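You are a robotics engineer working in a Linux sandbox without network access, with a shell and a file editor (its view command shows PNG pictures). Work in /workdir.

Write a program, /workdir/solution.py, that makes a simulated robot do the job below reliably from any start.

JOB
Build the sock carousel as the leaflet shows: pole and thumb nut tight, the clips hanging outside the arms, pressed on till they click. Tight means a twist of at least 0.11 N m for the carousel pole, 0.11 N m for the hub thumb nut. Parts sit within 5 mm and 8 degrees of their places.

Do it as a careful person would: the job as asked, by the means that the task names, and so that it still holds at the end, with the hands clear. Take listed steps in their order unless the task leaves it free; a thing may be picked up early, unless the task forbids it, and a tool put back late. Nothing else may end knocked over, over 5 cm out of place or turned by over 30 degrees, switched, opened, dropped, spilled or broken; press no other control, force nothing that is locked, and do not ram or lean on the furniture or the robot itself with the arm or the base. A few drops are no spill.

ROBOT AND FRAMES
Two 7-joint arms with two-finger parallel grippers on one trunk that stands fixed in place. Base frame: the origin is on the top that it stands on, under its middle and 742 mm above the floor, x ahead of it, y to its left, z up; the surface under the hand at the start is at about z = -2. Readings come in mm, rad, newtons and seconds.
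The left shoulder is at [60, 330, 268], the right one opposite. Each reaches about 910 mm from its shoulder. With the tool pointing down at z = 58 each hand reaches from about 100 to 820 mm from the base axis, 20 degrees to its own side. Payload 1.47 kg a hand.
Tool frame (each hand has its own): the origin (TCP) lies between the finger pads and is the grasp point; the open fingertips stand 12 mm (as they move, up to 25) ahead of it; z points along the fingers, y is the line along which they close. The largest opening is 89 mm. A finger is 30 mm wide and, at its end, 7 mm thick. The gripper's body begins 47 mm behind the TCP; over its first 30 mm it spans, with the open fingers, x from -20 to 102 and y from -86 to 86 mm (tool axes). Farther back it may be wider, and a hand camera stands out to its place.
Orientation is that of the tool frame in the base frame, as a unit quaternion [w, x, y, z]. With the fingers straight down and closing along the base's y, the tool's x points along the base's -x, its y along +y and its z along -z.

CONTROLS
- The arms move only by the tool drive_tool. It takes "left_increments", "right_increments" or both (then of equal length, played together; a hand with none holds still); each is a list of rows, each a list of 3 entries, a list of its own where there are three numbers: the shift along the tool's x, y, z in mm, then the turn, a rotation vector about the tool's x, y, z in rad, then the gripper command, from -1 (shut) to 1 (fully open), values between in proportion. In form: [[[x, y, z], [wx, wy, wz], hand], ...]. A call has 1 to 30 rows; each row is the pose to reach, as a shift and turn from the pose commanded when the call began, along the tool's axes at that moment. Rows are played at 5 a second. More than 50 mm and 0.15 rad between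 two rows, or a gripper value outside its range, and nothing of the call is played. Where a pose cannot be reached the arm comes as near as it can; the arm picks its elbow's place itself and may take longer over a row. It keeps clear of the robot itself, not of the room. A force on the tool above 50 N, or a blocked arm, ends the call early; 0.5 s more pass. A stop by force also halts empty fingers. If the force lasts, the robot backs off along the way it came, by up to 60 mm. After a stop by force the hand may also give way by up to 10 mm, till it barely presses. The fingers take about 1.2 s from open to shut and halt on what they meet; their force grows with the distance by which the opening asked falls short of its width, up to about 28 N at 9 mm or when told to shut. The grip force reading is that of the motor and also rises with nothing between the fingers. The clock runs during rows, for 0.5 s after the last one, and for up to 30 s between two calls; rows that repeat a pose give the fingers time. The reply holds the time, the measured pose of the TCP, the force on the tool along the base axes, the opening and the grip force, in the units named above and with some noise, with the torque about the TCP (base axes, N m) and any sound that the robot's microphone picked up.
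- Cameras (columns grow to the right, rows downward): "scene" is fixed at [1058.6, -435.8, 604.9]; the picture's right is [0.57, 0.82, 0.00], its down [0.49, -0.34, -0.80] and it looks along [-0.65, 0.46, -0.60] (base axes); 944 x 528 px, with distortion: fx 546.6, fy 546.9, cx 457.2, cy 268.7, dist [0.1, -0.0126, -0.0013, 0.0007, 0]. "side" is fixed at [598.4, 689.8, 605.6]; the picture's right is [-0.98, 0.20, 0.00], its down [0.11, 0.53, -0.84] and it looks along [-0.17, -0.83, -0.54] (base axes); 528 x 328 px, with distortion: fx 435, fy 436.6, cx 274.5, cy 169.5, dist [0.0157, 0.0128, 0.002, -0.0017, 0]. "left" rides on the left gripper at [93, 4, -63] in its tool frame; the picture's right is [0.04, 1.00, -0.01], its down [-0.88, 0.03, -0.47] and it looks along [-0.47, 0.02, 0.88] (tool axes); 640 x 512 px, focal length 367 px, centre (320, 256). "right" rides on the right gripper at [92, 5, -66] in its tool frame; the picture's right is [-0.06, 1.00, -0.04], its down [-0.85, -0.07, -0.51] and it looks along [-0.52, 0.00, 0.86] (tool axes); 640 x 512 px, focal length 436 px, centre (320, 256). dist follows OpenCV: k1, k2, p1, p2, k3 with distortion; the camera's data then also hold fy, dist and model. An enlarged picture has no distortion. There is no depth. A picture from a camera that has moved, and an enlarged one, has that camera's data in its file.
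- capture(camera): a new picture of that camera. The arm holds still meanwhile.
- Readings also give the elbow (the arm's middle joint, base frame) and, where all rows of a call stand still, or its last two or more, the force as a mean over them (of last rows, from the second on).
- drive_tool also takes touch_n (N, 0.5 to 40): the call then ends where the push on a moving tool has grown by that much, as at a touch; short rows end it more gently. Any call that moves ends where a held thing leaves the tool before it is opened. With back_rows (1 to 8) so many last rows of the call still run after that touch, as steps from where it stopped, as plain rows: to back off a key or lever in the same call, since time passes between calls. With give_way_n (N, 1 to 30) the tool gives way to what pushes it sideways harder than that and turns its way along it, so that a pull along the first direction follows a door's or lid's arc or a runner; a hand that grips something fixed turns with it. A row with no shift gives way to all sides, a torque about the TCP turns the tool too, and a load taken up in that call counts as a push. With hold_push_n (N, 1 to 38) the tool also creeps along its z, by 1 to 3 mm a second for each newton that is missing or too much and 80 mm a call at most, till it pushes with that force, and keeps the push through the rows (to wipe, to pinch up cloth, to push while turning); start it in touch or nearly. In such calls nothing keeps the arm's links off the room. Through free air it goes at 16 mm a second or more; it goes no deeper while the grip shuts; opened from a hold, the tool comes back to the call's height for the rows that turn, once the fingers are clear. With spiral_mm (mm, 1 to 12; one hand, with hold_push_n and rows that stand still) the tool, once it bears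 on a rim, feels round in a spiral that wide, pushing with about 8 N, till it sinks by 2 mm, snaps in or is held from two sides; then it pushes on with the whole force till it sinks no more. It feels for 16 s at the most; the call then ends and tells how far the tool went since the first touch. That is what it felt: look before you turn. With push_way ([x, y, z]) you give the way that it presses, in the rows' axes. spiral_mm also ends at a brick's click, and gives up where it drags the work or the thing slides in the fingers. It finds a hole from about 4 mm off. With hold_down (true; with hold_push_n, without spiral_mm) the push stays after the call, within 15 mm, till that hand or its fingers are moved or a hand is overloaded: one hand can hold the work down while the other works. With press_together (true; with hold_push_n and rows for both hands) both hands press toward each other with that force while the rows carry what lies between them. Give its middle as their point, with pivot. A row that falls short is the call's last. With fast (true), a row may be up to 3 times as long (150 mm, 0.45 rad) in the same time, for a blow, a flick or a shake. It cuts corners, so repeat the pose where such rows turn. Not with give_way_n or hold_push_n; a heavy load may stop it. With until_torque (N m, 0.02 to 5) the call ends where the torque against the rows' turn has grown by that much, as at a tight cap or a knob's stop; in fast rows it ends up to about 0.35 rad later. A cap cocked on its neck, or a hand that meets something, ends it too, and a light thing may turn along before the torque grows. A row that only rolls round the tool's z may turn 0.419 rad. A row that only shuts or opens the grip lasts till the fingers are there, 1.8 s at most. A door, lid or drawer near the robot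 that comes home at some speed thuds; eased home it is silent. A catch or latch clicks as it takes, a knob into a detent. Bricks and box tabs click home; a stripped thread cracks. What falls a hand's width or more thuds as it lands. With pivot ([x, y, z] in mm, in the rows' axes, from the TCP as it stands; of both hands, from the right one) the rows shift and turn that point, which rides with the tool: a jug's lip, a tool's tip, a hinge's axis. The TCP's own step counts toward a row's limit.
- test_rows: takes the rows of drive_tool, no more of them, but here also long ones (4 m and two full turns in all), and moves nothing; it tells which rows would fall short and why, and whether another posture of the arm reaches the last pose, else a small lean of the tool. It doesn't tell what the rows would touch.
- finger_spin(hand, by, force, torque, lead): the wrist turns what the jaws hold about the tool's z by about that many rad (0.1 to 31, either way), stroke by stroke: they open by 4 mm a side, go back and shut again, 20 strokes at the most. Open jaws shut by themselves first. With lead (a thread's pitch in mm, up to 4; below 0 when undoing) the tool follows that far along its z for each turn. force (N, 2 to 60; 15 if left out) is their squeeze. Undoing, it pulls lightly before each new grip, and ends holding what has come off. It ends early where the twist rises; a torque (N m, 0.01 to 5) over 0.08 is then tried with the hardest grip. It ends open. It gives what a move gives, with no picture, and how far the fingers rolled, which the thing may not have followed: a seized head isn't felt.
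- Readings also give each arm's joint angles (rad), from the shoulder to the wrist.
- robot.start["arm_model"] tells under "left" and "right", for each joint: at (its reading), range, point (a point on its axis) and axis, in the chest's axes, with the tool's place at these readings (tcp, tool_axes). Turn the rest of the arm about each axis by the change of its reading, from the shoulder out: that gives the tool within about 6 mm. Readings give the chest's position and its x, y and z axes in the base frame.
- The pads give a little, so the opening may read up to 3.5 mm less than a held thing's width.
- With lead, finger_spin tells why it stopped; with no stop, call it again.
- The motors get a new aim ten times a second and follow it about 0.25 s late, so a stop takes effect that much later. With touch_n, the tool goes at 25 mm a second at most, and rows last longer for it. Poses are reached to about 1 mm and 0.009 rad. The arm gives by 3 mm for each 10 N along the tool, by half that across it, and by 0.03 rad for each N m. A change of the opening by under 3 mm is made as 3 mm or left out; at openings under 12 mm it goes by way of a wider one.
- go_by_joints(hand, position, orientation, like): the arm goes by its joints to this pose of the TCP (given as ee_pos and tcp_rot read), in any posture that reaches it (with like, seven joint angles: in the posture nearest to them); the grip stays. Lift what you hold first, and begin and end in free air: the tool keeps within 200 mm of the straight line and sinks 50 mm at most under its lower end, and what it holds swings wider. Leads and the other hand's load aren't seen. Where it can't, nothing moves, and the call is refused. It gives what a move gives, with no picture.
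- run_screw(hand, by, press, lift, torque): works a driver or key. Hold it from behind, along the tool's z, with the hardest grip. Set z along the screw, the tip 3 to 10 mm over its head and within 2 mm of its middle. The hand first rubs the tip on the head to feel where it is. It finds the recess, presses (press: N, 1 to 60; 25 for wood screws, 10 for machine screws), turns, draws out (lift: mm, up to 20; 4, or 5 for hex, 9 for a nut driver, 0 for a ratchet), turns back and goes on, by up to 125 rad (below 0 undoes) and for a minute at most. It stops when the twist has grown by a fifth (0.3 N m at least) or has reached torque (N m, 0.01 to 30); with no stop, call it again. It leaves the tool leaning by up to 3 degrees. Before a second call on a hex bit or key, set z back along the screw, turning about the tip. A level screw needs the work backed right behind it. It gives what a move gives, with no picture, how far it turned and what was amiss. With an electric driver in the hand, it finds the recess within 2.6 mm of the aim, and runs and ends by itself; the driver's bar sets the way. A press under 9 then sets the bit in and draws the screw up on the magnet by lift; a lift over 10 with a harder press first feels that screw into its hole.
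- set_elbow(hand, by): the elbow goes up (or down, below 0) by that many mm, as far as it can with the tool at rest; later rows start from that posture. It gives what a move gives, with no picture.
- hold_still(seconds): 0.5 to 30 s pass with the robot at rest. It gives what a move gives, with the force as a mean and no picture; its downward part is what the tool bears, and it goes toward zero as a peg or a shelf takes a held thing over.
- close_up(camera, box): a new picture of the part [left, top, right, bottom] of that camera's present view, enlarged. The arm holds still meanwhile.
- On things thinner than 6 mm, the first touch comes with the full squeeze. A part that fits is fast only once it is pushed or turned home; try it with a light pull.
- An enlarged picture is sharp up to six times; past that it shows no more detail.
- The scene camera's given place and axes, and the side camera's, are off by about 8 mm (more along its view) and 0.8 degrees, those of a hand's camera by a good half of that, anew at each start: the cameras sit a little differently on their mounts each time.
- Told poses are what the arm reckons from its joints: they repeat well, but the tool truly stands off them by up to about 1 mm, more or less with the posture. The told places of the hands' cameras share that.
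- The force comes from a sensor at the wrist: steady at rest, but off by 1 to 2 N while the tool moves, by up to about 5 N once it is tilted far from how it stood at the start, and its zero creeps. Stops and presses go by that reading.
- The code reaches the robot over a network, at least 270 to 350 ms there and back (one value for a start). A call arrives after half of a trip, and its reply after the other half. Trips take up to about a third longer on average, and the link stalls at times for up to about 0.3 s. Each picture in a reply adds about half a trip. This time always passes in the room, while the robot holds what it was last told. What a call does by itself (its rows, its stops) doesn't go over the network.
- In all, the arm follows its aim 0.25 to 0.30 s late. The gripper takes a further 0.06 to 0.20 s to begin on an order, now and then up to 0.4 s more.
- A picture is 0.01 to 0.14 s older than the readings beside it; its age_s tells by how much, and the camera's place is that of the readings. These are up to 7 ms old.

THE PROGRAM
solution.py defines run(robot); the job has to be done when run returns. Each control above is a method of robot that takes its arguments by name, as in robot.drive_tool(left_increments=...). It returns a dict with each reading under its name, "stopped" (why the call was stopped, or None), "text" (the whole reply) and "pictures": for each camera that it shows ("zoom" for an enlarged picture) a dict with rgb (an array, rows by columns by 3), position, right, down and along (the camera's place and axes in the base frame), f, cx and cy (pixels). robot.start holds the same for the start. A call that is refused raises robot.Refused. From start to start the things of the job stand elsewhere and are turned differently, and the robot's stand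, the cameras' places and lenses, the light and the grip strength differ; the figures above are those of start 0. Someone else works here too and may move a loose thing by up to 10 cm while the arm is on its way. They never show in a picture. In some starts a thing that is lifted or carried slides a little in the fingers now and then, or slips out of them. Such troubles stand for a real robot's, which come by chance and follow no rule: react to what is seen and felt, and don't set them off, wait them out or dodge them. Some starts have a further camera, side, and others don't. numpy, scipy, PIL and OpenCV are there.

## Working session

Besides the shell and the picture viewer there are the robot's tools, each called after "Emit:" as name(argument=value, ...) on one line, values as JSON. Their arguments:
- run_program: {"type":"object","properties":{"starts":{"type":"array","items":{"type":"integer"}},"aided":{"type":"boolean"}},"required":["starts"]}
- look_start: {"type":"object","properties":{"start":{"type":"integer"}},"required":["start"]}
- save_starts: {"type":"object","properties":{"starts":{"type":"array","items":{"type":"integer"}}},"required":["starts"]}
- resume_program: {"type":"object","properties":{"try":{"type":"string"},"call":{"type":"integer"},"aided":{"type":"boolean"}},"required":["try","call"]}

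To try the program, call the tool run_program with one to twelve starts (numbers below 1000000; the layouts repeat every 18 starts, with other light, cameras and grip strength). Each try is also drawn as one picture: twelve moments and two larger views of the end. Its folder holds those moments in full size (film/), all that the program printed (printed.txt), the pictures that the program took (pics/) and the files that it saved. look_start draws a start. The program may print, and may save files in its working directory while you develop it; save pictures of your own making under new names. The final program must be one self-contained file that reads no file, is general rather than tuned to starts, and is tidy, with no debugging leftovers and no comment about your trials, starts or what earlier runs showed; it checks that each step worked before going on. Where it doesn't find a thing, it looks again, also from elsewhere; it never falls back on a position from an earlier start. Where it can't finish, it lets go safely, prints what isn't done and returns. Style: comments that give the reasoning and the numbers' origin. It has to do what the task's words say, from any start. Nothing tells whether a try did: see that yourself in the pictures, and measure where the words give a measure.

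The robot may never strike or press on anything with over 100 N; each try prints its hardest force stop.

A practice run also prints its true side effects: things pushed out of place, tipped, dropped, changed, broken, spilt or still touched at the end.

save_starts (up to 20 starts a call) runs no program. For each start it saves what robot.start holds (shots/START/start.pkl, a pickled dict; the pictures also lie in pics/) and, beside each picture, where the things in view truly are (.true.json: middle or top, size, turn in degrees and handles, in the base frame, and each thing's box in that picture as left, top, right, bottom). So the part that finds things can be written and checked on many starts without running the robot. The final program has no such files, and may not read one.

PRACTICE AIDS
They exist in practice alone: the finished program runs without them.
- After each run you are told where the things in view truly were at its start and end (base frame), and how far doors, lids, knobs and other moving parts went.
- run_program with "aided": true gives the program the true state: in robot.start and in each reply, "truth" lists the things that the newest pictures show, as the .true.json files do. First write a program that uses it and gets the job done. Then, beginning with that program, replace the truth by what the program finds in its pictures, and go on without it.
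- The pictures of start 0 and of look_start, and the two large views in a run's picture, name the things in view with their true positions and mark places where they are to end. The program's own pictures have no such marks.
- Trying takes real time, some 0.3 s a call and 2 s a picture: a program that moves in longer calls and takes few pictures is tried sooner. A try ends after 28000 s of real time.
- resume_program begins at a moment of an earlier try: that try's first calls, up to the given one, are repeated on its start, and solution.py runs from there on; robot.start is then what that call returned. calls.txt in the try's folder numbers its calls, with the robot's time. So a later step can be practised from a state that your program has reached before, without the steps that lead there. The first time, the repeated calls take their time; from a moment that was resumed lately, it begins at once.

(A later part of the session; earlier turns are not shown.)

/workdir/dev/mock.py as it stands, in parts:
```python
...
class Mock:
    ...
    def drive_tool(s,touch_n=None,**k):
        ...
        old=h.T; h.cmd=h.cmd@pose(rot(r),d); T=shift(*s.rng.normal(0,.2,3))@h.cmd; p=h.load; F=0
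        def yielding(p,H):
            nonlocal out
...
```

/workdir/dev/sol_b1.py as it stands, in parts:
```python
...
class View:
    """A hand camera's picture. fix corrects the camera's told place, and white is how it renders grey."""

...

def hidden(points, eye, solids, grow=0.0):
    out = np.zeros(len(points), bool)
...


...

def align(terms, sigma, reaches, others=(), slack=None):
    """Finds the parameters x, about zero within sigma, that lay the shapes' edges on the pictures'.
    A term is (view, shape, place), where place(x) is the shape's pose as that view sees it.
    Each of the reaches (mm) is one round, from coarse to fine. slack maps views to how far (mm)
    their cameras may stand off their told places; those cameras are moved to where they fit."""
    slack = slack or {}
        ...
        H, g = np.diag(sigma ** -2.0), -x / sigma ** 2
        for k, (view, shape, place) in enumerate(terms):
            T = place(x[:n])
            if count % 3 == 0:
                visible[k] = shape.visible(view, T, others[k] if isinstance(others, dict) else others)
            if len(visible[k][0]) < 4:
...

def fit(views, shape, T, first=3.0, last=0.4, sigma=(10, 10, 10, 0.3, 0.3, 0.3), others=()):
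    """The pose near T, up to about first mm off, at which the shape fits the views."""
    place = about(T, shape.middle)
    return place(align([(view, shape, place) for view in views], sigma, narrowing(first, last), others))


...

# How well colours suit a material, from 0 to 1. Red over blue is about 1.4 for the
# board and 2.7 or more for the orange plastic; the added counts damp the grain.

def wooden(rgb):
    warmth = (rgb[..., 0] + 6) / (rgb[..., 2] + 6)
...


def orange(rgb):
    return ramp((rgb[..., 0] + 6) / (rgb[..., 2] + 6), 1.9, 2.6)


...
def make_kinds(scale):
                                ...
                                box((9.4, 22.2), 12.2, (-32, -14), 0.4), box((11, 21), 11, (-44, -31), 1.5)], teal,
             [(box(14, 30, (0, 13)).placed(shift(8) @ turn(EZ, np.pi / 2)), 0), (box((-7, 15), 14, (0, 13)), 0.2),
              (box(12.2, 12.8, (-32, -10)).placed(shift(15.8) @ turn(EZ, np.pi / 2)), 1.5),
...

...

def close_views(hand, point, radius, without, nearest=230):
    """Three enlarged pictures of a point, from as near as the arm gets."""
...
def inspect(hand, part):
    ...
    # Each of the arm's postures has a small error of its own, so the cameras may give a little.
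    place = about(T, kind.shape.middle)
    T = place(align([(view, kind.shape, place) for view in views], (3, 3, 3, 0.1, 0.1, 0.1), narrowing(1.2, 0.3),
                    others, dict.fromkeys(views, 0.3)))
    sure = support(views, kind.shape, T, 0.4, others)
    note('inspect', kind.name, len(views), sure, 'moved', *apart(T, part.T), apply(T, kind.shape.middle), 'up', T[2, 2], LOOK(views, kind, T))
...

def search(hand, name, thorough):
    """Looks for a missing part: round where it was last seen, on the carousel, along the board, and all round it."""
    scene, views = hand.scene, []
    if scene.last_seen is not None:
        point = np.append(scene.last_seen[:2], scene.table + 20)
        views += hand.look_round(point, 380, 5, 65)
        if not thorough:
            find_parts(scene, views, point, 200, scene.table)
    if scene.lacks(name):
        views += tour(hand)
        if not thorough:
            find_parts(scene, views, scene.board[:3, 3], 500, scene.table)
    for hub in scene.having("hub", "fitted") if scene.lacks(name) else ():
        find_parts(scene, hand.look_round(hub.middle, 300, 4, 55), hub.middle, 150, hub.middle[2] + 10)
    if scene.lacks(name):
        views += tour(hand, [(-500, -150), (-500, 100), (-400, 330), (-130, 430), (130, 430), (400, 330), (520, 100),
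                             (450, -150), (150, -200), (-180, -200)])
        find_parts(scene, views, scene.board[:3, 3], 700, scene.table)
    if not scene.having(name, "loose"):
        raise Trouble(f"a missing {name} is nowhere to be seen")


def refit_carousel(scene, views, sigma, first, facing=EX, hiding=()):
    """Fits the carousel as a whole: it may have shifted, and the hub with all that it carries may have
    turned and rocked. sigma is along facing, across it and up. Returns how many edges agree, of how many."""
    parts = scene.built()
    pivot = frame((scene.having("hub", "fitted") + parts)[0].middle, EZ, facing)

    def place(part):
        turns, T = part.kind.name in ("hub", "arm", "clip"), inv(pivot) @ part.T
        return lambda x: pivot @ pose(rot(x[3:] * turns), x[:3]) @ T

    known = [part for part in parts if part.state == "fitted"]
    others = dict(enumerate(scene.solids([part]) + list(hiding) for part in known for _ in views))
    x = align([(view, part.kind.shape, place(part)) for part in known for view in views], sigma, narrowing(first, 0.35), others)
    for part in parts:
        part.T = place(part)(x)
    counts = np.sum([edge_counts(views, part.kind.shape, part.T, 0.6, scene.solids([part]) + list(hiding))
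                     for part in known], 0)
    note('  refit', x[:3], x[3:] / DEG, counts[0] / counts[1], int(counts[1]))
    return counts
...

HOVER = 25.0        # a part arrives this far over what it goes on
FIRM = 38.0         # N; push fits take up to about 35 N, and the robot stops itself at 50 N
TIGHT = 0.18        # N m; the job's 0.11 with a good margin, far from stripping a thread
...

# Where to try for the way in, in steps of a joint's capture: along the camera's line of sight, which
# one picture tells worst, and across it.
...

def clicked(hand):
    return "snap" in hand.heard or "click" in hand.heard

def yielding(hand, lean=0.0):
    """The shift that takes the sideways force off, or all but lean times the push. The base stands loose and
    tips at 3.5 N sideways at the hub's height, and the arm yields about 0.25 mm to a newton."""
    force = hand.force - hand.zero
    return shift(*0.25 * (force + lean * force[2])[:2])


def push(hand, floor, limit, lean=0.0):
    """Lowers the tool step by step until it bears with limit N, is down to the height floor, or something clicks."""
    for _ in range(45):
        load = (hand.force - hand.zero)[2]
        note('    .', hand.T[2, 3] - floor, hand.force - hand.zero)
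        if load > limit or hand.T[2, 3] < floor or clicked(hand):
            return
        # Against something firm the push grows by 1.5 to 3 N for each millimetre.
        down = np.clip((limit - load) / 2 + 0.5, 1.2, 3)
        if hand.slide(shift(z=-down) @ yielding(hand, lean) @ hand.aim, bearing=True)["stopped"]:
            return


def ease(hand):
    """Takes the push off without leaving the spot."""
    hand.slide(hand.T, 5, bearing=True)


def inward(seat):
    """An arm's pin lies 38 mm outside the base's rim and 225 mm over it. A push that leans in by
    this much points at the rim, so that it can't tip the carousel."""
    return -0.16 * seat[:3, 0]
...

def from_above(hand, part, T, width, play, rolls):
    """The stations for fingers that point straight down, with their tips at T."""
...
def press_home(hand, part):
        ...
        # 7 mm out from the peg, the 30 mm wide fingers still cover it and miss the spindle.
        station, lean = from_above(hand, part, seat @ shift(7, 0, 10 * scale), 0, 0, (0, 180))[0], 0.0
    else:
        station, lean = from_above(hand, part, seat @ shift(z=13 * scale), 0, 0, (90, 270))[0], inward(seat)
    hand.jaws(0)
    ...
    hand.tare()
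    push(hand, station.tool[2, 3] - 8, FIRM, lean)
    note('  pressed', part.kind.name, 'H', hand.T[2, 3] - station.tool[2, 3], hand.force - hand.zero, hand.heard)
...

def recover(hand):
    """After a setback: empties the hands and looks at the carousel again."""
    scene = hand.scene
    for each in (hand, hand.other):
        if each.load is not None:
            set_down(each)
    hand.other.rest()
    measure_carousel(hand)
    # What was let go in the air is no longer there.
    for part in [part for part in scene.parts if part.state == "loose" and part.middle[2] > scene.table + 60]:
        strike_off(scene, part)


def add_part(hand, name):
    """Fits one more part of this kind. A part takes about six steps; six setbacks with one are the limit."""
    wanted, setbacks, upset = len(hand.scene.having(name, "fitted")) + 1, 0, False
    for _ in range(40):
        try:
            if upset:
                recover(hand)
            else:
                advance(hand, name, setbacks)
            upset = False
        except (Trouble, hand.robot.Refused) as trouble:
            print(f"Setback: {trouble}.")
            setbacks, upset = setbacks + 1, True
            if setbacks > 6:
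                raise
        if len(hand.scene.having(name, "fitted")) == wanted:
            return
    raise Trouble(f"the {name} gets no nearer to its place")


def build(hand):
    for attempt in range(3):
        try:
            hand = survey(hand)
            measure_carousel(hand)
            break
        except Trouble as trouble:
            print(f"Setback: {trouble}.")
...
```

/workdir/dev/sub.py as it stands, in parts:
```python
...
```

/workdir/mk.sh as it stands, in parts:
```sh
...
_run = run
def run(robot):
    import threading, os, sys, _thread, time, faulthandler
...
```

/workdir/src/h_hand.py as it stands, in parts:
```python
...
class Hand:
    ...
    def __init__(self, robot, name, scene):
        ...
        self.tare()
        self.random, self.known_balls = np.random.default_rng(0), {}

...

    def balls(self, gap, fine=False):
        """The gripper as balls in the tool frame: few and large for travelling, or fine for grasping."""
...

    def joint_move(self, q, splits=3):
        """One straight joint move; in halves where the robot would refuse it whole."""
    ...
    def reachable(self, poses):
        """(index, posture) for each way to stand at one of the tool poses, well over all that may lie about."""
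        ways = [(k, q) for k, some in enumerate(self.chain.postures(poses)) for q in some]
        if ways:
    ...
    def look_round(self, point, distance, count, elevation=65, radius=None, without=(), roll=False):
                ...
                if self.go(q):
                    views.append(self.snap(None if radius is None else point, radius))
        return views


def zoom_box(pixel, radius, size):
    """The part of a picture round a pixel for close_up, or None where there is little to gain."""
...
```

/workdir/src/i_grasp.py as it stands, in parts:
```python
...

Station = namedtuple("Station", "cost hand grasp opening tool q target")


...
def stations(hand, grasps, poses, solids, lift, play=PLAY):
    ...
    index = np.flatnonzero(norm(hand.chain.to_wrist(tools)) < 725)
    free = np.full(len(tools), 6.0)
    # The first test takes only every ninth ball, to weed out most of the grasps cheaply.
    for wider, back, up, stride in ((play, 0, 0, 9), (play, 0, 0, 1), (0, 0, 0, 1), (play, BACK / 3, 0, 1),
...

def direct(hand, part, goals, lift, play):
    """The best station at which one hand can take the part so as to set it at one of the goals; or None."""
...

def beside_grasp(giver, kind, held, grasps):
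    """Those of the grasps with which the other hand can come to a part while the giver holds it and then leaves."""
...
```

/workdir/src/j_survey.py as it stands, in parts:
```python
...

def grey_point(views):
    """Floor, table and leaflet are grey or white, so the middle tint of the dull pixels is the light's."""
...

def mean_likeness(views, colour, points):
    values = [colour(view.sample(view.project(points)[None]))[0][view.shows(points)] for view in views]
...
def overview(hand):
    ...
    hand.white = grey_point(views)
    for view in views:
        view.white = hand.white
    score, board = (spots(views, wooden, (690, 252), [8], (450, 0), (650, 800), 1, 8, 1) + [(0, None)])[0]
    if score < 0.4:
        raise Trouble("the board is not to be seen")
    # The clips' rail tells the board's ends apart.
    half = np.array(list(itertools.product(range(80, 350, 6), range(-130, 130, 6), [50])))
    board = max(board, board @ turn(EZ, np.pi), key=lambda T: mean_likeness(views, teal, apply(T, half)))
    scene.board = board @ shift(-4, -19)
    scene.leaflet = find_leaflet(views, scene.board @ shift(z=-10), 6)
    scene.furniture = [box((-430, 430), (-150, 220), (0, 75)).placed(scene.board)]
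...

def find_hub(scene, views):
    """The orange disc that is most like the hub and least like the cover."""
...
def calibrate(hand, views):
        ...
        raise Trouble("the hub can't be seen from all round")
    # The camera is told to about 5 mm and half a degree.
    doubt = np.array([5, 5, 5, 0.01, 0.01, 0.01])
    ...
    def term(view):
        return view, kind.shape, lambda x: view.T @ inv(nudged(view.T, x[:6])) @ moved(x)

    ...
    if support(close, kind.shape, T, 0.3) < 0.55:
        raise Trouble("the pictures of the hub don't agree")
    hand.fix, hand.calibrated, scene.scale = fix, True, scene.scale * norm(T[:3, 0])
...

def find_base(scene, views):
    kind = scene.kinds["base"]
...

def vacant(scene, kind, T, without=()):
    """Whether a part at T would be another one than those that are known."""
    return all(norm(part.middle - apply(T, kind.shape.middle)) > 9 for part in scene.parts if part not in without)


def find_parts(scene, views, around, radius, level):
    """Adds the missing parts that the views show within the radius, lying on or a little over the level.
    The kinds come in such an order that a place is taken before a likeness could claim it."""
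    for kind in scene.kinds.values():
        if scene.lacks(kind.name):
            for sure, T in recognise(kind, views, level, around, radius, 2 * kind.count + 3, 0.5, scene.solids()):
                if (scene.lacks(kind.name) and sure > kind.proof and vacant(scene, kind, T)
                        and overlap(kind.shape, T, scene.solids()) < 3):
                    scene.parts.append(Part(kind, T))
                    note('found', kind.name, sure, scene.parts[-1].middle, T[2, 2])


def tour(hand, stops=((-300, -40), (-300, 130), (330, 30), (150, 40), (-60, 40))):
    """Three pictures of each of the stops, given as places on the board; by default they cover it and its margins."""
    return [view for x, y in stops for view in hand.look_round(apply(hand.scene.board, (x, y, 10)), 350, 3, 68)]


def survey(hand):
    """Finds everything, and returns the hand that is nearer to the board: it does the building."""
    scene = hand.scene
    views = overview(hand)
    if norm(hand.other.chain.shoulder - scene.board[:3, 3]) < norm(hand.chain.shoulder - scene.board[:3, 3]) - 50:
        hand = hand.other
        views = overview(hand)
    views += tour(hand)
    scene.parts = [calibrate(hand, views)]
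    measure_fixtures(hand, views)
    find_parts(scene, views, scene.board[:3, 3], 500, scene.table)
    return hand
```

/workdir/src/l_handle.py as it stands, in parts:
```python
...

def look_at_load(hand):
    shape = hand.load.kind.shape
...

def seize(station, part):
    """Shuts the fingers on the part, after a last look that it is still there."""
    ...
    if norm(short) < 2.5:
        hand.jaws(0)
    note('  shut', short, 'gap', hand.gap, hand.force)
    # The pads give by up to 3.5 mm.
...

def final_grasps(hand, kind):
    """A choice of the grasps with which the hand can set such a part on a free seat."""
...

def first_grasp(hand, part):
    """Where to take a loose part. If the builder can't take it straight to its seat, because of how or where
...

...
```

```bash
cd /workdir && cat > /tmp/e2.py <<'E'
from sub import *
# ---- align: each term carries what may hide it
sub('e_fit','def align(terms, sigma, reaches, others=(), slack=None):','def align(terms, sigma, reaches, slack=None):')
sub('e_fit','''    A term is (view, shape, place), where place(x) is the shape's pose as that view sees it.
    Each of the reaches (mm) is one round, from coarse to fine. slack maps views to how far (mm)
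    their cameras may stand off their told places; those cameras are moved to where they fit."""''','''    A term is (view, shape, place, others): place(x) is the shape's pose as that view sees it, and the
    others may hide it. Each of the reaches (mm) is one round, from coarse to fine. slack maps views to
    how far (mm) their cameras may stand off their told places; those cameras are moved to where they fit."""''')
sub('e_fit','for k, (view, shape, place) in enumerate(terms):','for k, (view, shape, place, others) in enumerate(terms):')
sub('e_fit','others[k] if isinstance(others, dict) else others)','others)')
sub('e_fit','sigma=(10, 10, 10, 0.3, 0.3, 0.3), others=()):\n    """The pose near','sigma=(10, 10, 10, 0.3, 0.3, 0.3), others=(), slack=None):\n    """The pose near')
sub('e_fit','align([(view, shape, place) for view in views], sigma, narrowing(first, last), others))','align([(view, shape, place, others) for view in views], sigma, narrowing(first, last), slack))')
# ---- colour
redo('f_parts','# How well colours suit','def wooden','''# How well colours suit a material, from 0 to 1. Red over blue is about 1.4 for the board; the
# orange plastic has 2.7 or more, and 1.5 or more of red over green. The added counts damp the grain.

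''')
sub('f_parts','''    return ramp((rgb[..., 0] + 6) / (rgb[..., 2] + 6), 1.9, 2.6)''','''    r, g, b = np.moveaxis(rgb + 6, -1, 0)
    return ramp(r / g * np.sqrt(r / b), 1.62, 2.1)''')
sub('f_parts','(box((-7, 15), 14, (0, 13)), 0.2),','(box((-7, 15), 14, (0, 13)), 0.7),')
# ---- hand
sub('h_hand','self.random, self.known_balls = np.random.default_rng(0), {}','self.random, self.known_balls, self.barred = np.random.default_rng(0), {}, []')
sub('h_hand','''    def balls(self, gap, fine=False):''','''    def load_solids(self):
        return [] if self.load is None else placed(self.load.kind.solids, self.T @ self.hold)

    def balls(self, gap, fine=False):''')
redo('h_hand','    def joint_move(','    def go(','''    def send(self, q):
        T = self.chain.tcp(q)[0]
        x, y, z, w = Rotation.from_matrix(T[:3, :3]).as_quat().tolist()
        reply = self.call("go_by_joints", hand=self.name, position=T[:3, 3].tolist(), orientation=[w, x, y, z], like=q.tolist())
        self.take_aim()
        return reply

    def joint_move(self, q, splits=3):
        """One straight joint move; in halves where the robot would refuse it whole."""
        start, places = self.q, self.chain.tcp(np.linspace(self.q, q, 9))[:, :3, 3]
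        # The robot allows 200 mm off the straight line and 50 mm under the lower end.
        wide = norm(places - np.linspace(places[0], places[-1], 9)).max() > 160
        if not splits or not (wide or places[[0, -1], 2].min() - places[:, 2].min() > 35):
            try:
                if not self.send(q)["stopped"]:
                    return np.abs(self.q - q).max() < 0.8
                self.send(start)
                raise Trouble("the arm was stopped on its way")
            except self.robot.Refused:
                if not splits:
                    return False
        return self.joint_move((self.q + q) / 2, splits - 1) and self.joint_move(q, splits - 1)

''')
sub('h_hand','''well over all that may lie about."""
        ways = [(k, q) for k, some in enumerate(self.chain.postures(poses)) for q in some]''','''well over all that may lie about."""
        ways = [(k, q) for k, some in enumerate(self.chain.postures(poses)) for q in some if poses[k][0, 3] > 80]''')
sub('h_hand','''                    views.append(self.snap(None if radius is None else point, radius))
''','''                    views.append(self.snap(None if radius is None else point, radius))
                    views[-1].blockers += self.load_solids()
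''')
sub('h_hand','''def zoom_box(pixel''','''class Watcher:
    """A fixed camera. It sees the work from another side than the hand's own camera, which can't judge distances."""

    def __init__(self, robot, name):
        self.robot, self.name, self.whole = robot, name, View(robot.start["pictures"][name])
        self.white = grey_point([self.whole])

    def snap(self, point, radius, hand):
        """A picture enlarged to show that ball; unlike the whole one it has no distortion."""
        whole, blockers = self.whole, []
        for each in (hand, hand.other):
            blockers += each.solids() + [rod(2 * ball[3], (-20, 20)).placed(frame(ball[:3], whole.eye - ball[:3], EZ))
                                         for ball in each.chain.balls(each.q)[0]]
        area = zoom_box(whole.project(point), min(radius * whole.px_per_mm(point), 0.44 * whole.size.min()), whole.size)
        view = View(self.robot.close_up(camera=self.name, box=area)["pictures"]["zoom"], None, self.white, blockers)
        view.T = whole.T
        return view


def zoom_box(pixel''')
sub('d_view','''"""A hand camera's picture.''','''"""A picture.''')
g=open('/workdir/src/j_survey.py').read(); i=g.index('def grey_point'); j=g.index('def mean_likeness')
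gp=g[i:j]; sub('j_survey',gp,''); sub('d_view','def hidden(',gp+'def hidden(')
# ---- calibration
redo('j_survey','def find_hub(','    # The camera is told to about','''def orange_discs(scene, views):
    """Where the hub and the cover lie, the one that is more like the hub first."""
    def vote(point):
        return np.mean([seen_alone(scene.kinds["hub"], view, point)[0] for view in nearest_views(views, point)] or [0])

    discs = spots(views, orange, [54], [10, 20, 30], scene.board[:3, 3], 450, 3, 3)
    return sorted((T[:3, 3] for _, T in discs), key=vote, reverse=True)[:2]


def calibrate(hand, views, point):
    """Finds the camera's true place and the kit's scale from pictures of the hub, which has the
    crispest edges. Near and far pictures tell the scale from a shift along the camera's axis.
    Tells whether the hub was at the point."""
    scene, kind = hand.scene, hand.scene.kinds["hub"]
    top = 2 * kind.shape.middle
    close = hand.look_round(point, 220, 4, 70, 55, roll=True)
    close += hand.look_round(point, 320, 8 - len(close), 50, 55, roll=True)
    alone = [(sure, view, T) for view in close for sure, T in [seen_alone(kind, view, point)] if sure > 0.6]
    note('alone', len(close), [a[0] for a in alone])
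    if len(alone) < 4:
        return False
''')
sub('j_survey','lambda x: view.T @ inv(nudged(view.T, x[:6])) @ moved(x)','lambda x: view.T @ inv(nudged(view.T, x[:6])) @ moved(x), ()')
redo('j_survey','''        raise Trouble("the pictures of the hub don't agree")''','def find_base','''        for view in views:
            view.T = view.told @ hand.fix
        return False
    hand.fix, hand.calibrated, scene.scale = fix, True, scene.scale * norm(T[:3, 0])
    scene.kinds = make_kinds(scene.scale)
    scene.parts = [Part(scene.kinds["hub"], frame(T[:3, 3], T[:3, 2], T[:3, 0]))]
    return True


''')
redo('j_survey','def vacant(',None,'''def vacant(scene, kind, T, without=()):
    """Whether a part at T would be another one than those that are known."""
    return all(norm(part.middle - apply(T, kind.shape.middle)) > 9 for part in scene.parts if part not in without)


def find_parts(scene, views, around, radius, level, doubt=0.0):
    """Adds the missing parts that the views show within the radius, lying on or a little over the level.
    The kinds come in such an order that a place is taken before a likeness could claim it.
    doubt raises the bar, for views that may well not show the part at all."""
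    for kind in scene.kinds.values():
        if scene.lacks(kind.name):
            for sure, T in recognise(kind, views, level, around, radius, 2 * kind.count + 3, 0.5, scene.solids()):
                if (scene.lacks(kind.name) and sure > kind.proof + doubt and vacant(scene, kind, T)
                        and overlap(kind.shape, T, scene.solids()) < 3 and not adopt(scene, kind, T)):
                    scene.parts.append(Part(kind, T))
                    note('found', kind.name, sure, scene.parts[-1].middle, T[2, 2])


def tour(hand, stops=((-300, -40), (-300, 130), (330, 30), (150, 40), (-60, 40)), distance=350, elevation=68):
    """Three pictures of each of the stops, given as places on the board; by default they cover it and its margins."""
    points = apply(hand.scene.board, [(x, y, 10) for x, y in stops])
    return [view for point in points if point[0] > 60 for view in hand.look_round(point, distance, 3, elevation)]


def place_watcher(watcher, hand):
    """Finds a fixed camera's true place from the board and the parts. Tells whether that worked."""
    scene, (base,) = hand.scene, hand.scene.having("base")
    view, pivot = watcher.snap(base.middle, 280, hand), shift(*base.middle)
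    # Its told place and direction put things up to 40 mm off, so begin with the base alone.
    guesses = [shift(x, y) @ base.T for x, y in itertools.product(range(-50, 51, 25), repeat=2)]
    _, T = best_fit([view], base.kind.shape, guesses, 15, 1.0, sigma=(20, 20, *[FIXED] * 4))
    view.T = shift(*(base.T - T)[:3, 3]) @ view.T
    things = [(part.kind.shape, part.T, scene.solids([part])) for part in scene.parts]
    things.append((Shape([s.scaled(scene.scale) for s in board_solids()], 4), scene.board, ()))
    x = align([(view, shape, lambda x, T=T: nudged(pivot, x) @ inv(pivot) @ T, others) for shape, T, others in things],
              (10, 10, 10, 0.015, 0.015, 0.015), narrowing(12, 0.6))
    watcher.whole.T = view.T = pivot @ inv(nudged(pivot, x)) @ view.T
    met, total = np.sum([edge_counts([view], shape, T, 0.8, others) for shape, T, others in things], 0)
    note('watcher', watcher.name, met / total, int(total), (view.T - view.told)[:3, 3], apart(view.T, view.told)[1] / DEG, LOOK([view], base.kind, base.T))
    return met / total > 0.45


def survey(hand):
    """Finds everything, and returns the hand that is nearer to the board: it does the building."""
    scene = hand.scene
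    views = overview(hand)
    if norm(hand.other.chain.shoulder - scene.board[:3, 3]) < norm(hand.chain.shoulder - scene.board[:3, 3]) - 50:
        hand = hand.other
        views = overview(hand)
    views += tour(hand)
    if not any(calibrate(hand, views, point) for point in orange_discs(scene, views)):
        raise Trouble("the hub can't be made out")
    measure_fixtures(hand, views)
    find_parts(scene, views, scene.board[:3, 3], 500, scene.table)
    hand.rest()
    watchers = [Watcher(hand.robot, name) for name in ("scene", "side") if name in hand.robot.start["pictures"]]
    # Enlarged six times, a camera should give two pixels to the millimetre.
    scene.watchers = [each for each in watchers if each.whole.px_per_mm(scene.board[:3, 3]) > 0.33 and place_watcher(each, hand)]
    return hand


''')
# ---- close looks
sub('k_look','''def close_views(''','''def misfit(kind, seat, T):
    """How high a part at T stands over the seat, how far its middle is aside, and by what angle it is askew."""
    off = inv(seat) @ T
    return (off[2, 3], norm((apply(off, kind.shape.middle) - kind.shape.middle)[:2]),
            np.arccos(min(off[2, 2], 1)) if kind.round else apart(seat, T)[1])


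def on_seat(kind, seat, T):
    height, aside, angle = misfit(kind, seat, T)
    return -6 < height < JOINTS[kind.name].entry + 3 and aside < 10 and angle < 15 * DEG


def adopt(scene, kind, T):
    """If T is on a free seat, adds a part there. Tells whether it was."""
    for (parent, seat), goal in zip(*free_seats(scene, kind)):
        if on_seat(kind, goal, T):
            # The hub and the cover need no more than their weight to go home.
            part = Part(kind, T, "fast" if kind.name in ("hub", "cover") else "set")
            part.parent, part.seat = parent, seat
            scene.parts.append(part)
            note('adopted', kind.name, misfit(kind, goal, T))
            return True
    return False


def close_views(''')
sub('k_look','''    place = about(T, kind.shape.middle)
    T = place(align([(view, kind.shape, place) for view in views], (3, 3, 3, 0.1, 0.1, 0.1), narrowing(1.2, 0.3),
                    others, dict.fromkeys(views, 0.3)))
''','''    T = fit(views, kind.shape, T, 1.2, 0.3, (3, 3, 3, 0.1, 0.1, 0.1), others, dict.fromkeys(views, 0.3))
''')
redo('k_look','def search(',None,'''def search(hand, name, thorough):
    """Looks for a missing part: round where it was last seen, along the board, on the carousel, and all round."""
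    scene, views, known = hand.scene, [], len(hand.scene.having(name))
    hand.other.rest()
    if scene.last_seen is not None:
        point = np.append(scene.last_seen[:2], scene.table + 20)
        views += hand.look_round(point, 380, 5, 65)
        if not thorough:
            find_parts(scene, views, point, 200, scene.table, 0.1)
    if scene.lacks(name):
        views += tour(hand)
        if not thorough:
            find_parts(scene, views, scene.board[:3, 3], 500, scene.table, 0.1)
    for hub in scene.having("hub", "fitted") if scene.lacks(name) else ():
        find_parts(scene, hand.look_round(hub.middle, 300, 4, 55), hub.middle, 150, hub.middle[2] + 10, 0.1)
    if scene.lacks(name):
        views += tour(hand, [(-430, 30), (-380, 300), (-130, 430), (130, 430), (400, 300), (500, 30), (250, -120), (-50, -120)],
                      430, 78)
        find_parts(scene, views, scene.board[:3, 3], 700, scene.table)
    if len(scene.having(name)) == known and not scene.having(name, "loose"):
        raise Trouble(f"a missing {name} is nowhere to be seen")


def turns_with_hub(part):
    return part.kind.name in ("hub", "arm", "clip")


def carousel_terms(scene, views, place, hiding=()):
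    """The fitted parts in each of the views, for align; place(part, x) is a part's pose."""
    return [(view, part.kind.shape, lambda x, part=part: place(part, x), [*scene.solids([part]), *hiding])
            for part in scene.parts if part.state == "fitted" for view in views]


def agreement(scene, views, hiding=()):
    """The share of the fitted parts' edges that the views bear out."""
    counts = [edge_counts(views, part.kind.shape, part.T, 0.6, [*scene.solids([part]), *hiding])
              for part in scene.parts if part.state == "fitted"]
    return sum(met for met, _ in counts) / max(sum(total for _, total in counts if total > 8), 8)


def refit_carousel(scene, views, sigma, first, slack=None, hiding=()):
    """Fits the carousel as a whole: it may have shifted, and the hub with all that it carries may have turned and rocked."""
    pivot = shift(*(scene.having("hub", "fitted") + scene.built())[0].middle)

    def place(part, x):
        return pivot @ pose(rot(x[3:] * turns_with_hub(part)), x[:3]) @ inv(pivot) @ part.T

    x = align(carousel_terms(scene, views, place, hiding), sigma, narrowing(first, 0.35), slack)
    for part in scene.built():
        part.T = place(part, x)
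    note('  refit', x[:3], x[3:] / DEG, [agreement(scene, [view], hiding) for view in views])


def find_turn(scene, views, hiding=()):
    """Finds how far the hub has spun, to 2 degrees, from its sockets and from where arms stand out."""
    for hub in scene.having("hub", "fitted"):
        riders, angles = [part for part in scene.built() if turns_with_hub(part)], np.arange(0, 360, 2) * DEG
        spins = [shift(*hub.middle) @ turn(EZ, angle) @ shift(*-hub.middle) for angle in angles]
        others, arms = [*scene.solids(riders), *hiding], scene.having("arm", "fast", "fitted")

        def evidence(part, count, within, cover):
            # Chance alone bears out up to 0.4 of the edges.
            return [np.dot(edge_counts(views, part.kind.shape, S @ part.T, within, others + cover), (1, -0.4)) for S in spins[:count]]

        score = np.tile(evidence(hub, 30, 0.8, []), 6) * (len(arms) < 4) - 6 * np.sqrt(np.abs(wrap(angles)))
        first = evidence(arms[0], 180, 1.3, hub.solids()) if arms else None
        for arm in arms:
            score += np.roll(first, round((azimuth(arms[0].seat[:, 3]) - azimuth(arm.seat[:, 3])) / angles[1]))
        note('  turn', wrap(angles[score.argmax()]) / DEG, score.max() - np.sort(score[np.abs(wrap(angles - angles[score.argmax()])) > 0.1])[-1])
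        for part in riders:
            part.T = spins[score.argmax()] @ part.T


def find_carousel(hand, views):
    """Fits the carousel to the hand's views. Tells whether they agree with it."""
    scene = hand.scene
    # A pole that has just come is all that shows up there.
    if scene.having("pole", "set", "fast"):
        return True
    before = [(part, part.T) for part in scene.built()]
    for first in (3, 7):
        if first > 3 or not scene.having("nut", "fitted"):
            find_turn(scene, views)
        refit_carousel(scene, views, (5, 5, 1, 0.03, 0.03, 0.2), first)
        if agreement(scene, views) > (0.4 if first > 3 else 0.5):
            return True
    for part, T in before:
        part.T = T
    return False


def swing_arms(scene, views):
    """An arm has some play in its socket, which makes millimetres at its pin."""
    for arm in scene.having("arm", "fitted"):
        clips = [part for part in scene.built() if part.parent is arm]
        guesses = [arm.parent.T @ arm.seat @ turn(EZ, angle * DEG) for angle in range(-8, 9, 2)]
        sure, T = best_fit(views, arm.kind.shape, guesses, 1.8, 0.5, scene.solids([arm]), (0.3, 1, 1, FIXED, 0.02, 0.02), True)
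        note('  swing', sure, azimuth((inv(guesses[4]) @ T)[:, 0]) / DEG, apply(inv(arm.T) @ T, 85 * EX) - 85 * EX)
        if sure > 0.35:
            arm.T = T
        for clip in clips:
            if clip.state == "fitted":
                clip.T = arm.T @ clip.seat


def measure_carousel(hand):
    """Measures where the carousel stands now, and checks the part that came last."""
    scene, (base,), built = hand.scene, hand.scene.having("base"), hand.scene.built()
    # Only the clips need the arms' far ends in the picture.
    wide = bool(scene.having("nut", "fast", "fitted") + scene.having("clip", "fitted"))
    for attempt in range(2):
        top = np.append(base.T[:2, 3], max(s.high[2] for part in built for s in part.solids()) - 30)
        views = close_views(hand, top, 135 if wide else 70, built, 270 if wide else 230)
        if find_carousel(hand, views):
            break
        if attempt:
            raise Trouble("the carousel is not as it was")
        # It has been shifted by more than a fit bridges, so look for its base from higher up.
        move = shift(*(find_base(scene, hand.look_round(base.T[:3, 3], 480, 4, 55, without=built)) - base.T)[:3, 3])
        for part in built:
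            part.T = move @ part.T
    if wide:
        swing_arms(scene, views)
    for part in built:
        if part.state != "fitted":
            check_seat(scene, views, part)
    # A part that has gone missing may have stayed on a seat.
    for kind in (scene.kinds[name] for name in JOINTS if scene.lacks(name)):
        for seat in free_seats(scene, kind)[1][::len(kind.twins(np.eye(4)))]:
            sure, T = fit_on_seat(kind, views, seat, scene.solids())
            if sure > kind.proof + 0.1 and scene.lacks(kind.name):
                adopt(scene, kind, T)
    # Keep the fixed cameras true to the top of the carousel as it grows.
    for watcher in scene.watchers if not wide and all(part.state == "fitted" for part in built) else ():
        view = watcher.snap(top, 80, hand)
        refit_carousel(scene, [view], [FIXED] * 6, 4, {view: 1.5})
        note('  watcher', view.eye - watcher.whole.eye, agreement(scene, [view]), LOOK([view], built[-1].kind, built[-1].T))
        if agreement(scene, [view]) > 0.45:
            watcher.whole.T = view.T


def fit_on_seat(kind, views, seat, others, likely=()):
    """The support and the pose of a part that is somewhere on its way down to the seat."""
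    entry = JOINTS[kind.name].entry
    guesses = [*likely] + [shift(z=z) @ seat for z in np.linspace(0, entry, int(entry / 4) + 2)]
    if kind.name == "hub":
        guesses += [seat @ turn(EZ, angle * DEG) for angle in (15, 30, 45)]
    if kind.name == "arm":
        guesses += [seat @ turn(EZ, angle * DEG) for angle in (-4, 4)]
    if kind.name == "pole":
        # Until it is screwed on, it leans by a few degrees.
        guesses += [shift(z=4) @ seat @ turn(heading(angle * DEG), lean * DEG) for angle in range(0, 360, 45) for lean in (1.5, 4)]
    return best_fit(views, kind.shape, guesses, 3, 0.5, others, (3, 3, 3, 0.05, 0.05, 0.1), True)


def check_seat(scene, views, part):
    """Sees whether a part is down in its place, still stands high on it, or isn't there."""
    kind, seat = part.kind, part.parent.T @ part.seat
    sure, T = fit_on_seat(kind, views, seat, scene.solids([part]), [part.T])
    height, aside, angle = misfit(kind, seat, T)
    note('  seat', kind.name, part.state, sure, 'H', height, 'aside', aside, 'angle', angle / DEG, LOOK(views, kind, T))
    if sure < 0.8 * kind.proof or not on_seat(kind, seat, T):
        strike_off(scene, part)
        raise Trouble(f"the {kind.name} is not on its seat")
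    part.T = T
    if part.state == "fast":
        # Within the 5 mm and 8 degrees that the job allows. The shiny pole's height is the least sure.
        if height > (4.5 if kind.name == "pole" else 2.5) or aside > 5 or angle > 7 * DEG:
            part.state = "loose" if kind.name in ("hub", "cover") else "set"
            raise Trouble(f"the {kind.name} is not right down")
        part.state, part.T = "fitted", frame(seat[:3, 3], EZ, T[:3, 0]) if kind.round else seat
        if kind.round:
            refit_carousel(scene, views, (5, 5, 1, 0.03, 0.03, 0.2), 2)


def look_at_load(hand):
    shape = hand.load.kind.shape
    return hand.snap(apply(hand.T @ hand.hold, shape.middle), shape.size / 2 + 18)


def check_hold(hand, views, slack=None):
    """Sees how the part sits in the fingers. The pads fix it across the jaws, but it may have slid or
    swung between them. The first of the views is the hand's own. With slack, the cameras are held
    to the carousel, so that the part is measured against that."""
    kind, others, before = hand.load.kind, hand.scene.solids(), hand.T @ hand.hold
    pads, end = apply(hand.T, (tip_reach(hand.gap) - 6) * EZ), before[:3, 3]
    sight = unit(end - views[0].eye)
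    pads = frame(pads, np.cross(np.cross(hand.T[:3, 1], sight), hand.T[:3, 1]), np.cross(hand.T[:3, 1], sight))
    # A shift along the line of sight or a swing toward the camera shows only from another side.
    second = any(norm(np.cross(sight, unit(end - view.eye))) > 0.35 and len(kind.shape.visible(view, before, others)[0]) > 25
                 for view in views[1:])
    small = (0.6, 0.6, 0.6, 0.01, 0.02, 0.01) if second else (0.6, 0.6, 0.04, 0.005, 0.001, 0.005)

    def fitted(guess, first, sigma, anchors=()):
        def place(x):
            return nudged(pads, x) @ inv(pads) @ guess

        terms = [(view, kind.shape, place, others) for view in views]
        T = place(align([*terms, *anchors], sigma, narrowing(first, 0.3), slack if anchors else None))
        met, total = edge_counts(views, kind.shape, T, 0.35, others)
        # Of poses that fit alike, the one that has moved least is the likeliest.
        return met / total - 0.004 * norm(apply(T - before, kind.shape.core)).mean(), total - met, T

    sure, missed, T = fitted(before, 1.8, small)
    slid = max((fitted(pads @ shift(x, 0, z) @ turn(EY, angle * DEG) @ inv(pads) @ before, 3.5, (4, 0.6, 4, 0.01, 0.16, 0.01))
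                for x, z in ((0, 0), (5, 0), (-5, 0), (0, 5), (0, -5)) for angle in (0, -10, 10)), key=lambda found: found[0])
    has_slid = slid[0] > max(sure + (0.07 if second else 0.25), 0.4) and slid[1] < missed - 2
    note('  hold', kind.name, len(views), int(second), sure, int(missed), (inv(hand.T) @ T - hand.hold)[:3, 3], apart(T, before)[1] / DEG, 'SLID' if has_slid else 'slid', slid[0], int(slid[1]), (inv(hand.T) @ slid[2] - hand.hold)[:3, 3], apart(slid[2], before)[1] / DEG)
    if has_slid:
        sure, _, T = slid
    if slack:
        hiding = placed(kind.solids, T)
        sure, _, T = fitted(T, 1.0, small, carousel_terms(hand.scene, views, lambda part, x: part.T, hiding))
    note('  held', sure, (inv(hand.T) @ T - hand.hold)[:3, 3], apart(T, before)[1] / DEG, LOOK(views, kind, T))
    # Against a background of its own colour the part can't be made out; then it is taken to sit as it did.
    if sure > 0.3:
        hand.hold = inv(hand.T) @ T


def line_up(hand):
    """Measures the held part and the carousel in the same pictures, so that the cameras' and the arm's errors cancel."""
    scene, hiding = hand.scene, hand.load_solids()
    own, point = look_at_load(hand), (hand.T @ hand.hold)[:3, 3] - 10 * EZ
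    slack = {own: 0.3, **{watcher.snap(point, 75, hand): 1.0 for watcher in scene.watchers}}
    if not scene.having("nut", "fitted"):
        find_turn(scene, list(slack), hiding)
    refit_carousel(scene, list(slack), (FIXED, FIXED, FIXED, 0.003, 0.003, 0.03), 2.5, slack, hiding)
    slack = {view: give for view, give in slack.items() if view is own or agreement(scene, [view], hiding) > 0.35}
    check_hold(hand, list(slack), slack)


''')
# ---- grasps
sub('i_grasp','''    free = np.full(len(tools), 6.0)
''','''    for barred in hand.barred:
        index = index[np.abs((tools[index] - barred) / (0.3, 0.3, 0.3, 15)).max((1, 2)) > 1]
    free = np.full(len(tools), 6.0)
''')
redo('i_grasp','def direct(','def beside_grasp','')
redo('l_handle','def look_at_load','def seize','')
sub('l_handle','''        hand.jaws(0)
    note('  shut\'''','''        hand.jaws(0)
    else:
        hand.barred.append(tool)
    note('  shut\'''')
redo('l_handle','def final_grasps','def first_grasp','''def seat_stations(hand, part, grasps):
    """The stations for setting the part on a free seat, the best first. It helps
    if a fixed camera sees the seat from another side than the hand's own camera."""
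    scene, goals = hand.scene, [shift(z=1) @ T for T in free_seats(hand.scene, part.kind)[1]]

    def rated(station):
        seat = goals[station.target][:3, 3]
        own = unit((station.tool @ hand.mount)[:3, 3] - seat)
        alike = min([own @ unit(watcher.whole.eye - seat) for watcher in scene.watchers] or [0])
        return station._replace(cost=station.cost + 0.3 * max(alike, 0) + 2 * max(alike - 0.8, 0))

    found = stations(hand, grasps, goals, scene.solids([part]), JOINTS[part.kind.name].entry + HOVER)
    return sorted(map(rated, found), key=lambda station: station.cost)


def final_grasps(hand, part):
    """A choice of the grasps with which the hand can set the part on a free seat."""
    found = []
    for batch in batches(part.kind):
        if len(found) < len(batch):
            found += best_of_each(seat_stations(hand, part, batch))
    return [Grasp(s.grasp.T, s.grasp.width, s.cost) for s in found]


def straight_on(hand, part, play=PLAY):
    """The best station at which the hand can take the part so as to set it on a free seat; or None."""
    solids, found = hand.scene.solids([part]), []
    for batch in batches(part.kind):
        # Even the easiest two stations add about 0.5 to twice the grasp's own cost.
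        if found and (2 * batch[0].cost + 0.5 > min(found)[0] or len(found) > 60):
            break
        picks = {id(s.grasp): s for s in stations(hand, batch, part.kind.twins(part.T), solids, LIFT, play)[::-1]}
        for put in best_of_each(seat_stations(hand, part, [s.grasp for s in picks.values()])):
            found.append((picks[id(put.grasp)].cost + put.cost, len(found), picks[id(put.grasp)]))
    return min(found)[2] if found else None


''')
sub('l_handle','final_grasps(hand, part.kind)','final_grasps(hand, part)')
sub('l_handle','final_grasps(builder, part.kind)','final_grasps(builder, part)')
sub('l_handle','''    raise Trouble(f"there is no way to take''','''    hand.barred, hand.other.barred = [], []
    raise Trouble(f"there is no way to take''')
sub('l_handle','check_hold(giver, look_at_load(giver))','check_hold(giver, [look_at_load(giver)])')
sub('l_handle','(-40, -5, 30, 65, 95, 215)','(-5, 30, 65, 95, 215)')
sub('l_handle','''    """Puts the part back where it came from, or else on a clear spot."""
    part, spots_ = hand.load, clear_spots(hand)
    for some in ([] if elsewhere else [part.taken_from], spots_[:12], spots_[12:60], spots_[60:300]):''','''    """Puts the part back where it came from, or else on a clear spot. A clip would topple off its rail."""
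    part, clear = hand.load, clear_spots(hand)
    back = [] if elsewhere or part.kind.name == "clip" else [part.taken_from]
    for some in (back, clear[:12], clear[12:60], clear[60:300]):''')
sub('m_join','''HOVER = 25.0        # a part arrives this far over what it goes on
''','')
sub('i_grasp','''
Station = namedtuple''','''HOVER = 25.0    # and it arrives this far over what it goes on

Station = namedtuple''')
# ---- joining
redo('m_join','# Where to try for the way in','def clicked','''# Where to try for the way in, in steps of a joint's capture: along the hand camera's line of sight, which is
# the least sure, and across it. Each row follows a new look, since a miss may move the hub or the part.
TRIES = [[(0, 0)], [(0, 0), (1, 0), (-1, 0)], [(0, 0), (0, 1), (0, -1)], [(1, 1), (-1, -1), (1, -1), (-1, 1)],
         [(2, 0), (-2, 0), (3, 0), (-3, 0)], [(0, 2), (0, -2), (2, 1), (-2, -1), (2, -1), (-2, 1)]]


''')
redo('m_join','def yielding(','def ease(','''def yielding(hand, lean=0.0):
    """The shift that takes the sideways force off, or all but lean times the push. The base stands loose and
    tips at 3.5 N sideways at the hub's height, and the arm yields about 0.25 mm to a newton."""
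    force = hand.force - hand.zero
    return shift(*0.25 * (force + lean * force[2])[:2])


def push(hand, floor, limit, arm=None):
    """Lowers the tool step by step until it bears with limit N, is down to the height floor, or something clicks.
    arm is the pose of the carousel's arm if the push is on its end."""
    start = hand.T
    for _ in range(45):
        load, aside = (hand.force - hand.zero)[2], yielding(hand)
        note('    .', hand.T[2, 3] - floor, hand.force - hand.zero, (hand.T - start)[:3, 3] @ (np.eye(4) if arm is None else arm)[:3, :2])
        if load > limit or hand.T[2, 3] < floor or clicked(hand):
            return
        if arm is not None:
            # The pin lies 38 mm outside the base's rim and 225 mm over it: a push that leans in by 0.16 points
            # at the rim and can't tip the carousel. Sideways the arm swings in its socket, so keep it straight.
            astray = np.clip((hand.T - start)[:3, 3] @ arm[:3, 1], -1.5, 1.5)
            aside = shift(*-0.2 * astray * arm[:2, 1]) @ yielding(hand, -0.16 * arm[:3, 0])
        # Against something firm the push grows by 1.5 to 3 N for each millimetre.
        down = np.clip((limit - load) / 2 + 0.5, 1.2, 3)
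        if hand.slide(shift(z=-down) @ aside @ hand.aim, bearing=True)["stopped"]:
            return


''')
redo('m_join','def inward(','def from_above','''def seated_tool(hand):
    """The tool's pose at which the held part is down on its seat."""
    return levelled(hand.load.parent.T @ hand.load.seat) @ inv(hand.hold)


def arrive(hand):
    """Brings the part high over a free seat. Tells whether it is held so that it can go on one."""
    scene, part = hand.scene, hand.load
    for _ in range(4):
        found = seat_stations(hand, part, [grasp_now(hand)])
        if not found:
            return False
        note('put', part.kind.name, found[0].cost, 'tool z', found[0].tool[:3, 2], 'q', found[0].q)
        part.parent, part.seat = free_seats(scene, part.kind)[0][found[0].target]
        approach(found[0], shift(z=JOINTS[part.kind.name].entry + HOVER) @ found[0].tool)
        line_up(hand)
        if apart(seated_tool(hand), found[0].tool)[0] < 6:
            return True
    raise Trouble(f"the {part.kind.name} and its seat don't keep still")


def feel_in(hand, tries):
    """Lines the part up close over its seat and lowers it. Where it lands on a rim, it is raised
    and tried a little aside. Tells whether it is in."""
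    joint, scale = JOINTS[hand.load.kind.name], hand.scene.scale
    height = joint.entry * scale
    for _ in range(3):
        tool = seated_tool(hand)
        hand.slide(shift(z=height + 6) @ tool, 10)
        line_up(hand)
        if apart(tool, seated_tool(hand))[0] < 2.5:
            break
        # The hub has spun or the part has slid, so the way to the seat may no longer be free.
        if apart(tool, seated_tool(hand))[0] > 10:
            hand.slide(shift(z=HOVER) @ hand.aim, 10)
            if not arrive(hand):
                raise Trouble(f"the {hand.load.kind.name} can no longer go on")
    tool = seated_tool(hand)
    axes = frame(tool[:3, 3], EZ, (tool @ (hand.mount - hand.hold))[:3, 3])[:3, :2] * joint.capture
    for offset in tries:
        for over in (3.5, 2):
            hand.slide(shift(*axes @ offset + (height + over) * EZ) @ tool)
        hand.tare()
        push(hand, tool[2, 3] + 0.5, joint.feel)
        height = hand.T[2, 3] - tool[2, 3]
        note('  try', offset, 'H', height, 'of', joint.entry * scale, hand.force - hand.zero, 'at', (hand.T - tool)[:3, 3] @ axes / joint.capture)
        if height < joint.inside * scale:
            return True
        ease(hand)
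        hand.slide(shift(z=3) @ hand.aim)
    hand.slide(shift(z=joint.entry * scale + 3 - height) @ hand.aim, 10)
    return False


def put_on(hand):
    """Carries the part to a free seat and sets it on; or passes it on, if it isn't held right for that."""
    part, name = hand.load, hand.load.kind.name
    check_hold(hand, [look_at_load(hand)])
    if not arrive(hand):
        return hand_over(hand, hand)
    if not any(feel_in(hand, tries) for tries in TRIES):
        hand.slide(shift(z=HOVER) @ hand.aim, 10)
        raise Trouble(f"the {name} does not find its way on")
    floor = seated_tool(hand)[2, 3]
    if name == "arm":
        # Half way in, the peg holds the arm; a harder push would swing it in the fingers.
        push(hand, floor + 7, 16)
    if name == "clip":
        # The arm's end gives by 5 mm under the full push.
        push(hand, floor - 8, FIRM - 3, part.parent.T)
    note('  on', name, 'H', hand.T[2, 3] - floor, hand.force - hand.zero, hand.heard)
    ease(hand)
    let_go(hand, "fast" if name in ("hub", "cover") or (name == "clip" and clicked(hand)) else "set")


''')
sub('m_join','''station, lean = from_above(hand, part, seat @ shift(7, 0, 10 * scale), 0, 0, (0, 180))[0], 0.0''','''station, arm = from_above(hand, part, seat @ shift(7, 0, 10 * scale), 0, 0, (0, 180))[0], None''')
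sub('m_join','''station, lean = from_above(hand, part, seat @ shift(z=13 * scale), 0, 0, (90, 270))[0], inward(seat)''','''station, arm = from_above(hand, part, seat @ shift(z=13 * scale), 0, 0, (90, 270))[0], seat''')
sub('m_join','- 8, FIRM, lean)','- 8, FIRM, arm)')
# ---- the job
redo('n_build','def recover(','def run(','''def recover(hand):
    """After a setback: looks at the carousel again. A held part that keeps making trouble is laid down, to be taken anew."""
    scene = hand.scene
    for each in (hand, hand.other):
        if each.load is not None:
            each.load.tries += 1
            if each.load.tries % 3 == 0:
                set_down(each)
    hand.other.rest()
    # What was let go in the air is no longer there.
    for part in [part for part in scene.parts if part.state == "lost"]:
        strike_off(scene, part)
    measure_carousel(hand)


def add_part(hand, name):
    """Fits one more part of this kind. A part takes about six steps; eight setbacks with one are the limit."""
    wanted, setbacks, upset = len(hand.scene.having(name, "fitted")) + 1, 0, False
    for _ in range(50):
        try:
            if upset:
                recover(hand)
            else:
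                advance(hand, name, setbacks)
            upset = False
        except (Trouble, hand.robot.Refused) as trouble:
            print(f"Setback: {trouble}.")
            setbacks, upset = setbacks + 1, True
            if setbacks > 8:
                raise
        if len(hand.scene.having(name, "fitted")) >= wanted:
            return
    raise Trouble(f"the {name} gets no nearer to its place")


def build(hand):
    scene = hand.scene
    for attempt in range(3):
        try:
            hand = survey(hand)
            measure_carousel(hand)
            break
        except Trouble as trouble:
            print(f"Setback: {trouble}.")
            if attempt == 2:
                raise
    for name in JOINTS:
        while len(scene.having(name, "fitted")) < scene.kinds[name].count:
            add_part(hand, name)
            note('== done', name, CLOCK())
    # Pressing on the arms' ends may have worked a thread loose, and a twist on the nut tries both.
    scene.having("nut")[0].state = "set"
    add_part(hand, "nut")


''')
E
./py /tmp/e2.py && grep -n '"loose"' src/*.py
```

```text
src/f_parts.py:148:    def __init__(self, kind, T, state="loose"):
src/g_scene.py:35:        return [part for part in self.parts if part.state not in ("loose", "held")]
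src/k_look.py:74:    if part.state == "loose":
src/k_look.py:85:    if part.state == "loose":
src/k_look.py:114:    if len(scene.having(name)) == known and not scene.having(name, "loose"):
src/k_look.py:263:            part.state = "loose" if kind.name in ("hub", "cover") else "set"
src/l_handle.py:121:        others = [s for other in hand.scene.parts if other is not part and other.state == "loose" for s in other.solids()]
src/l_handle.py:124:    loose = hand.scene.having(name, "loose")
src/l_handle.py:140:        let_go(station.hand, "loose")
src/l_handle.py:189:            return let_go(hand, "loose")
src/n_build.py:16:    elif scene.having(name, "loose") and not (scene.lacks(name) and setbacks < 2):
```

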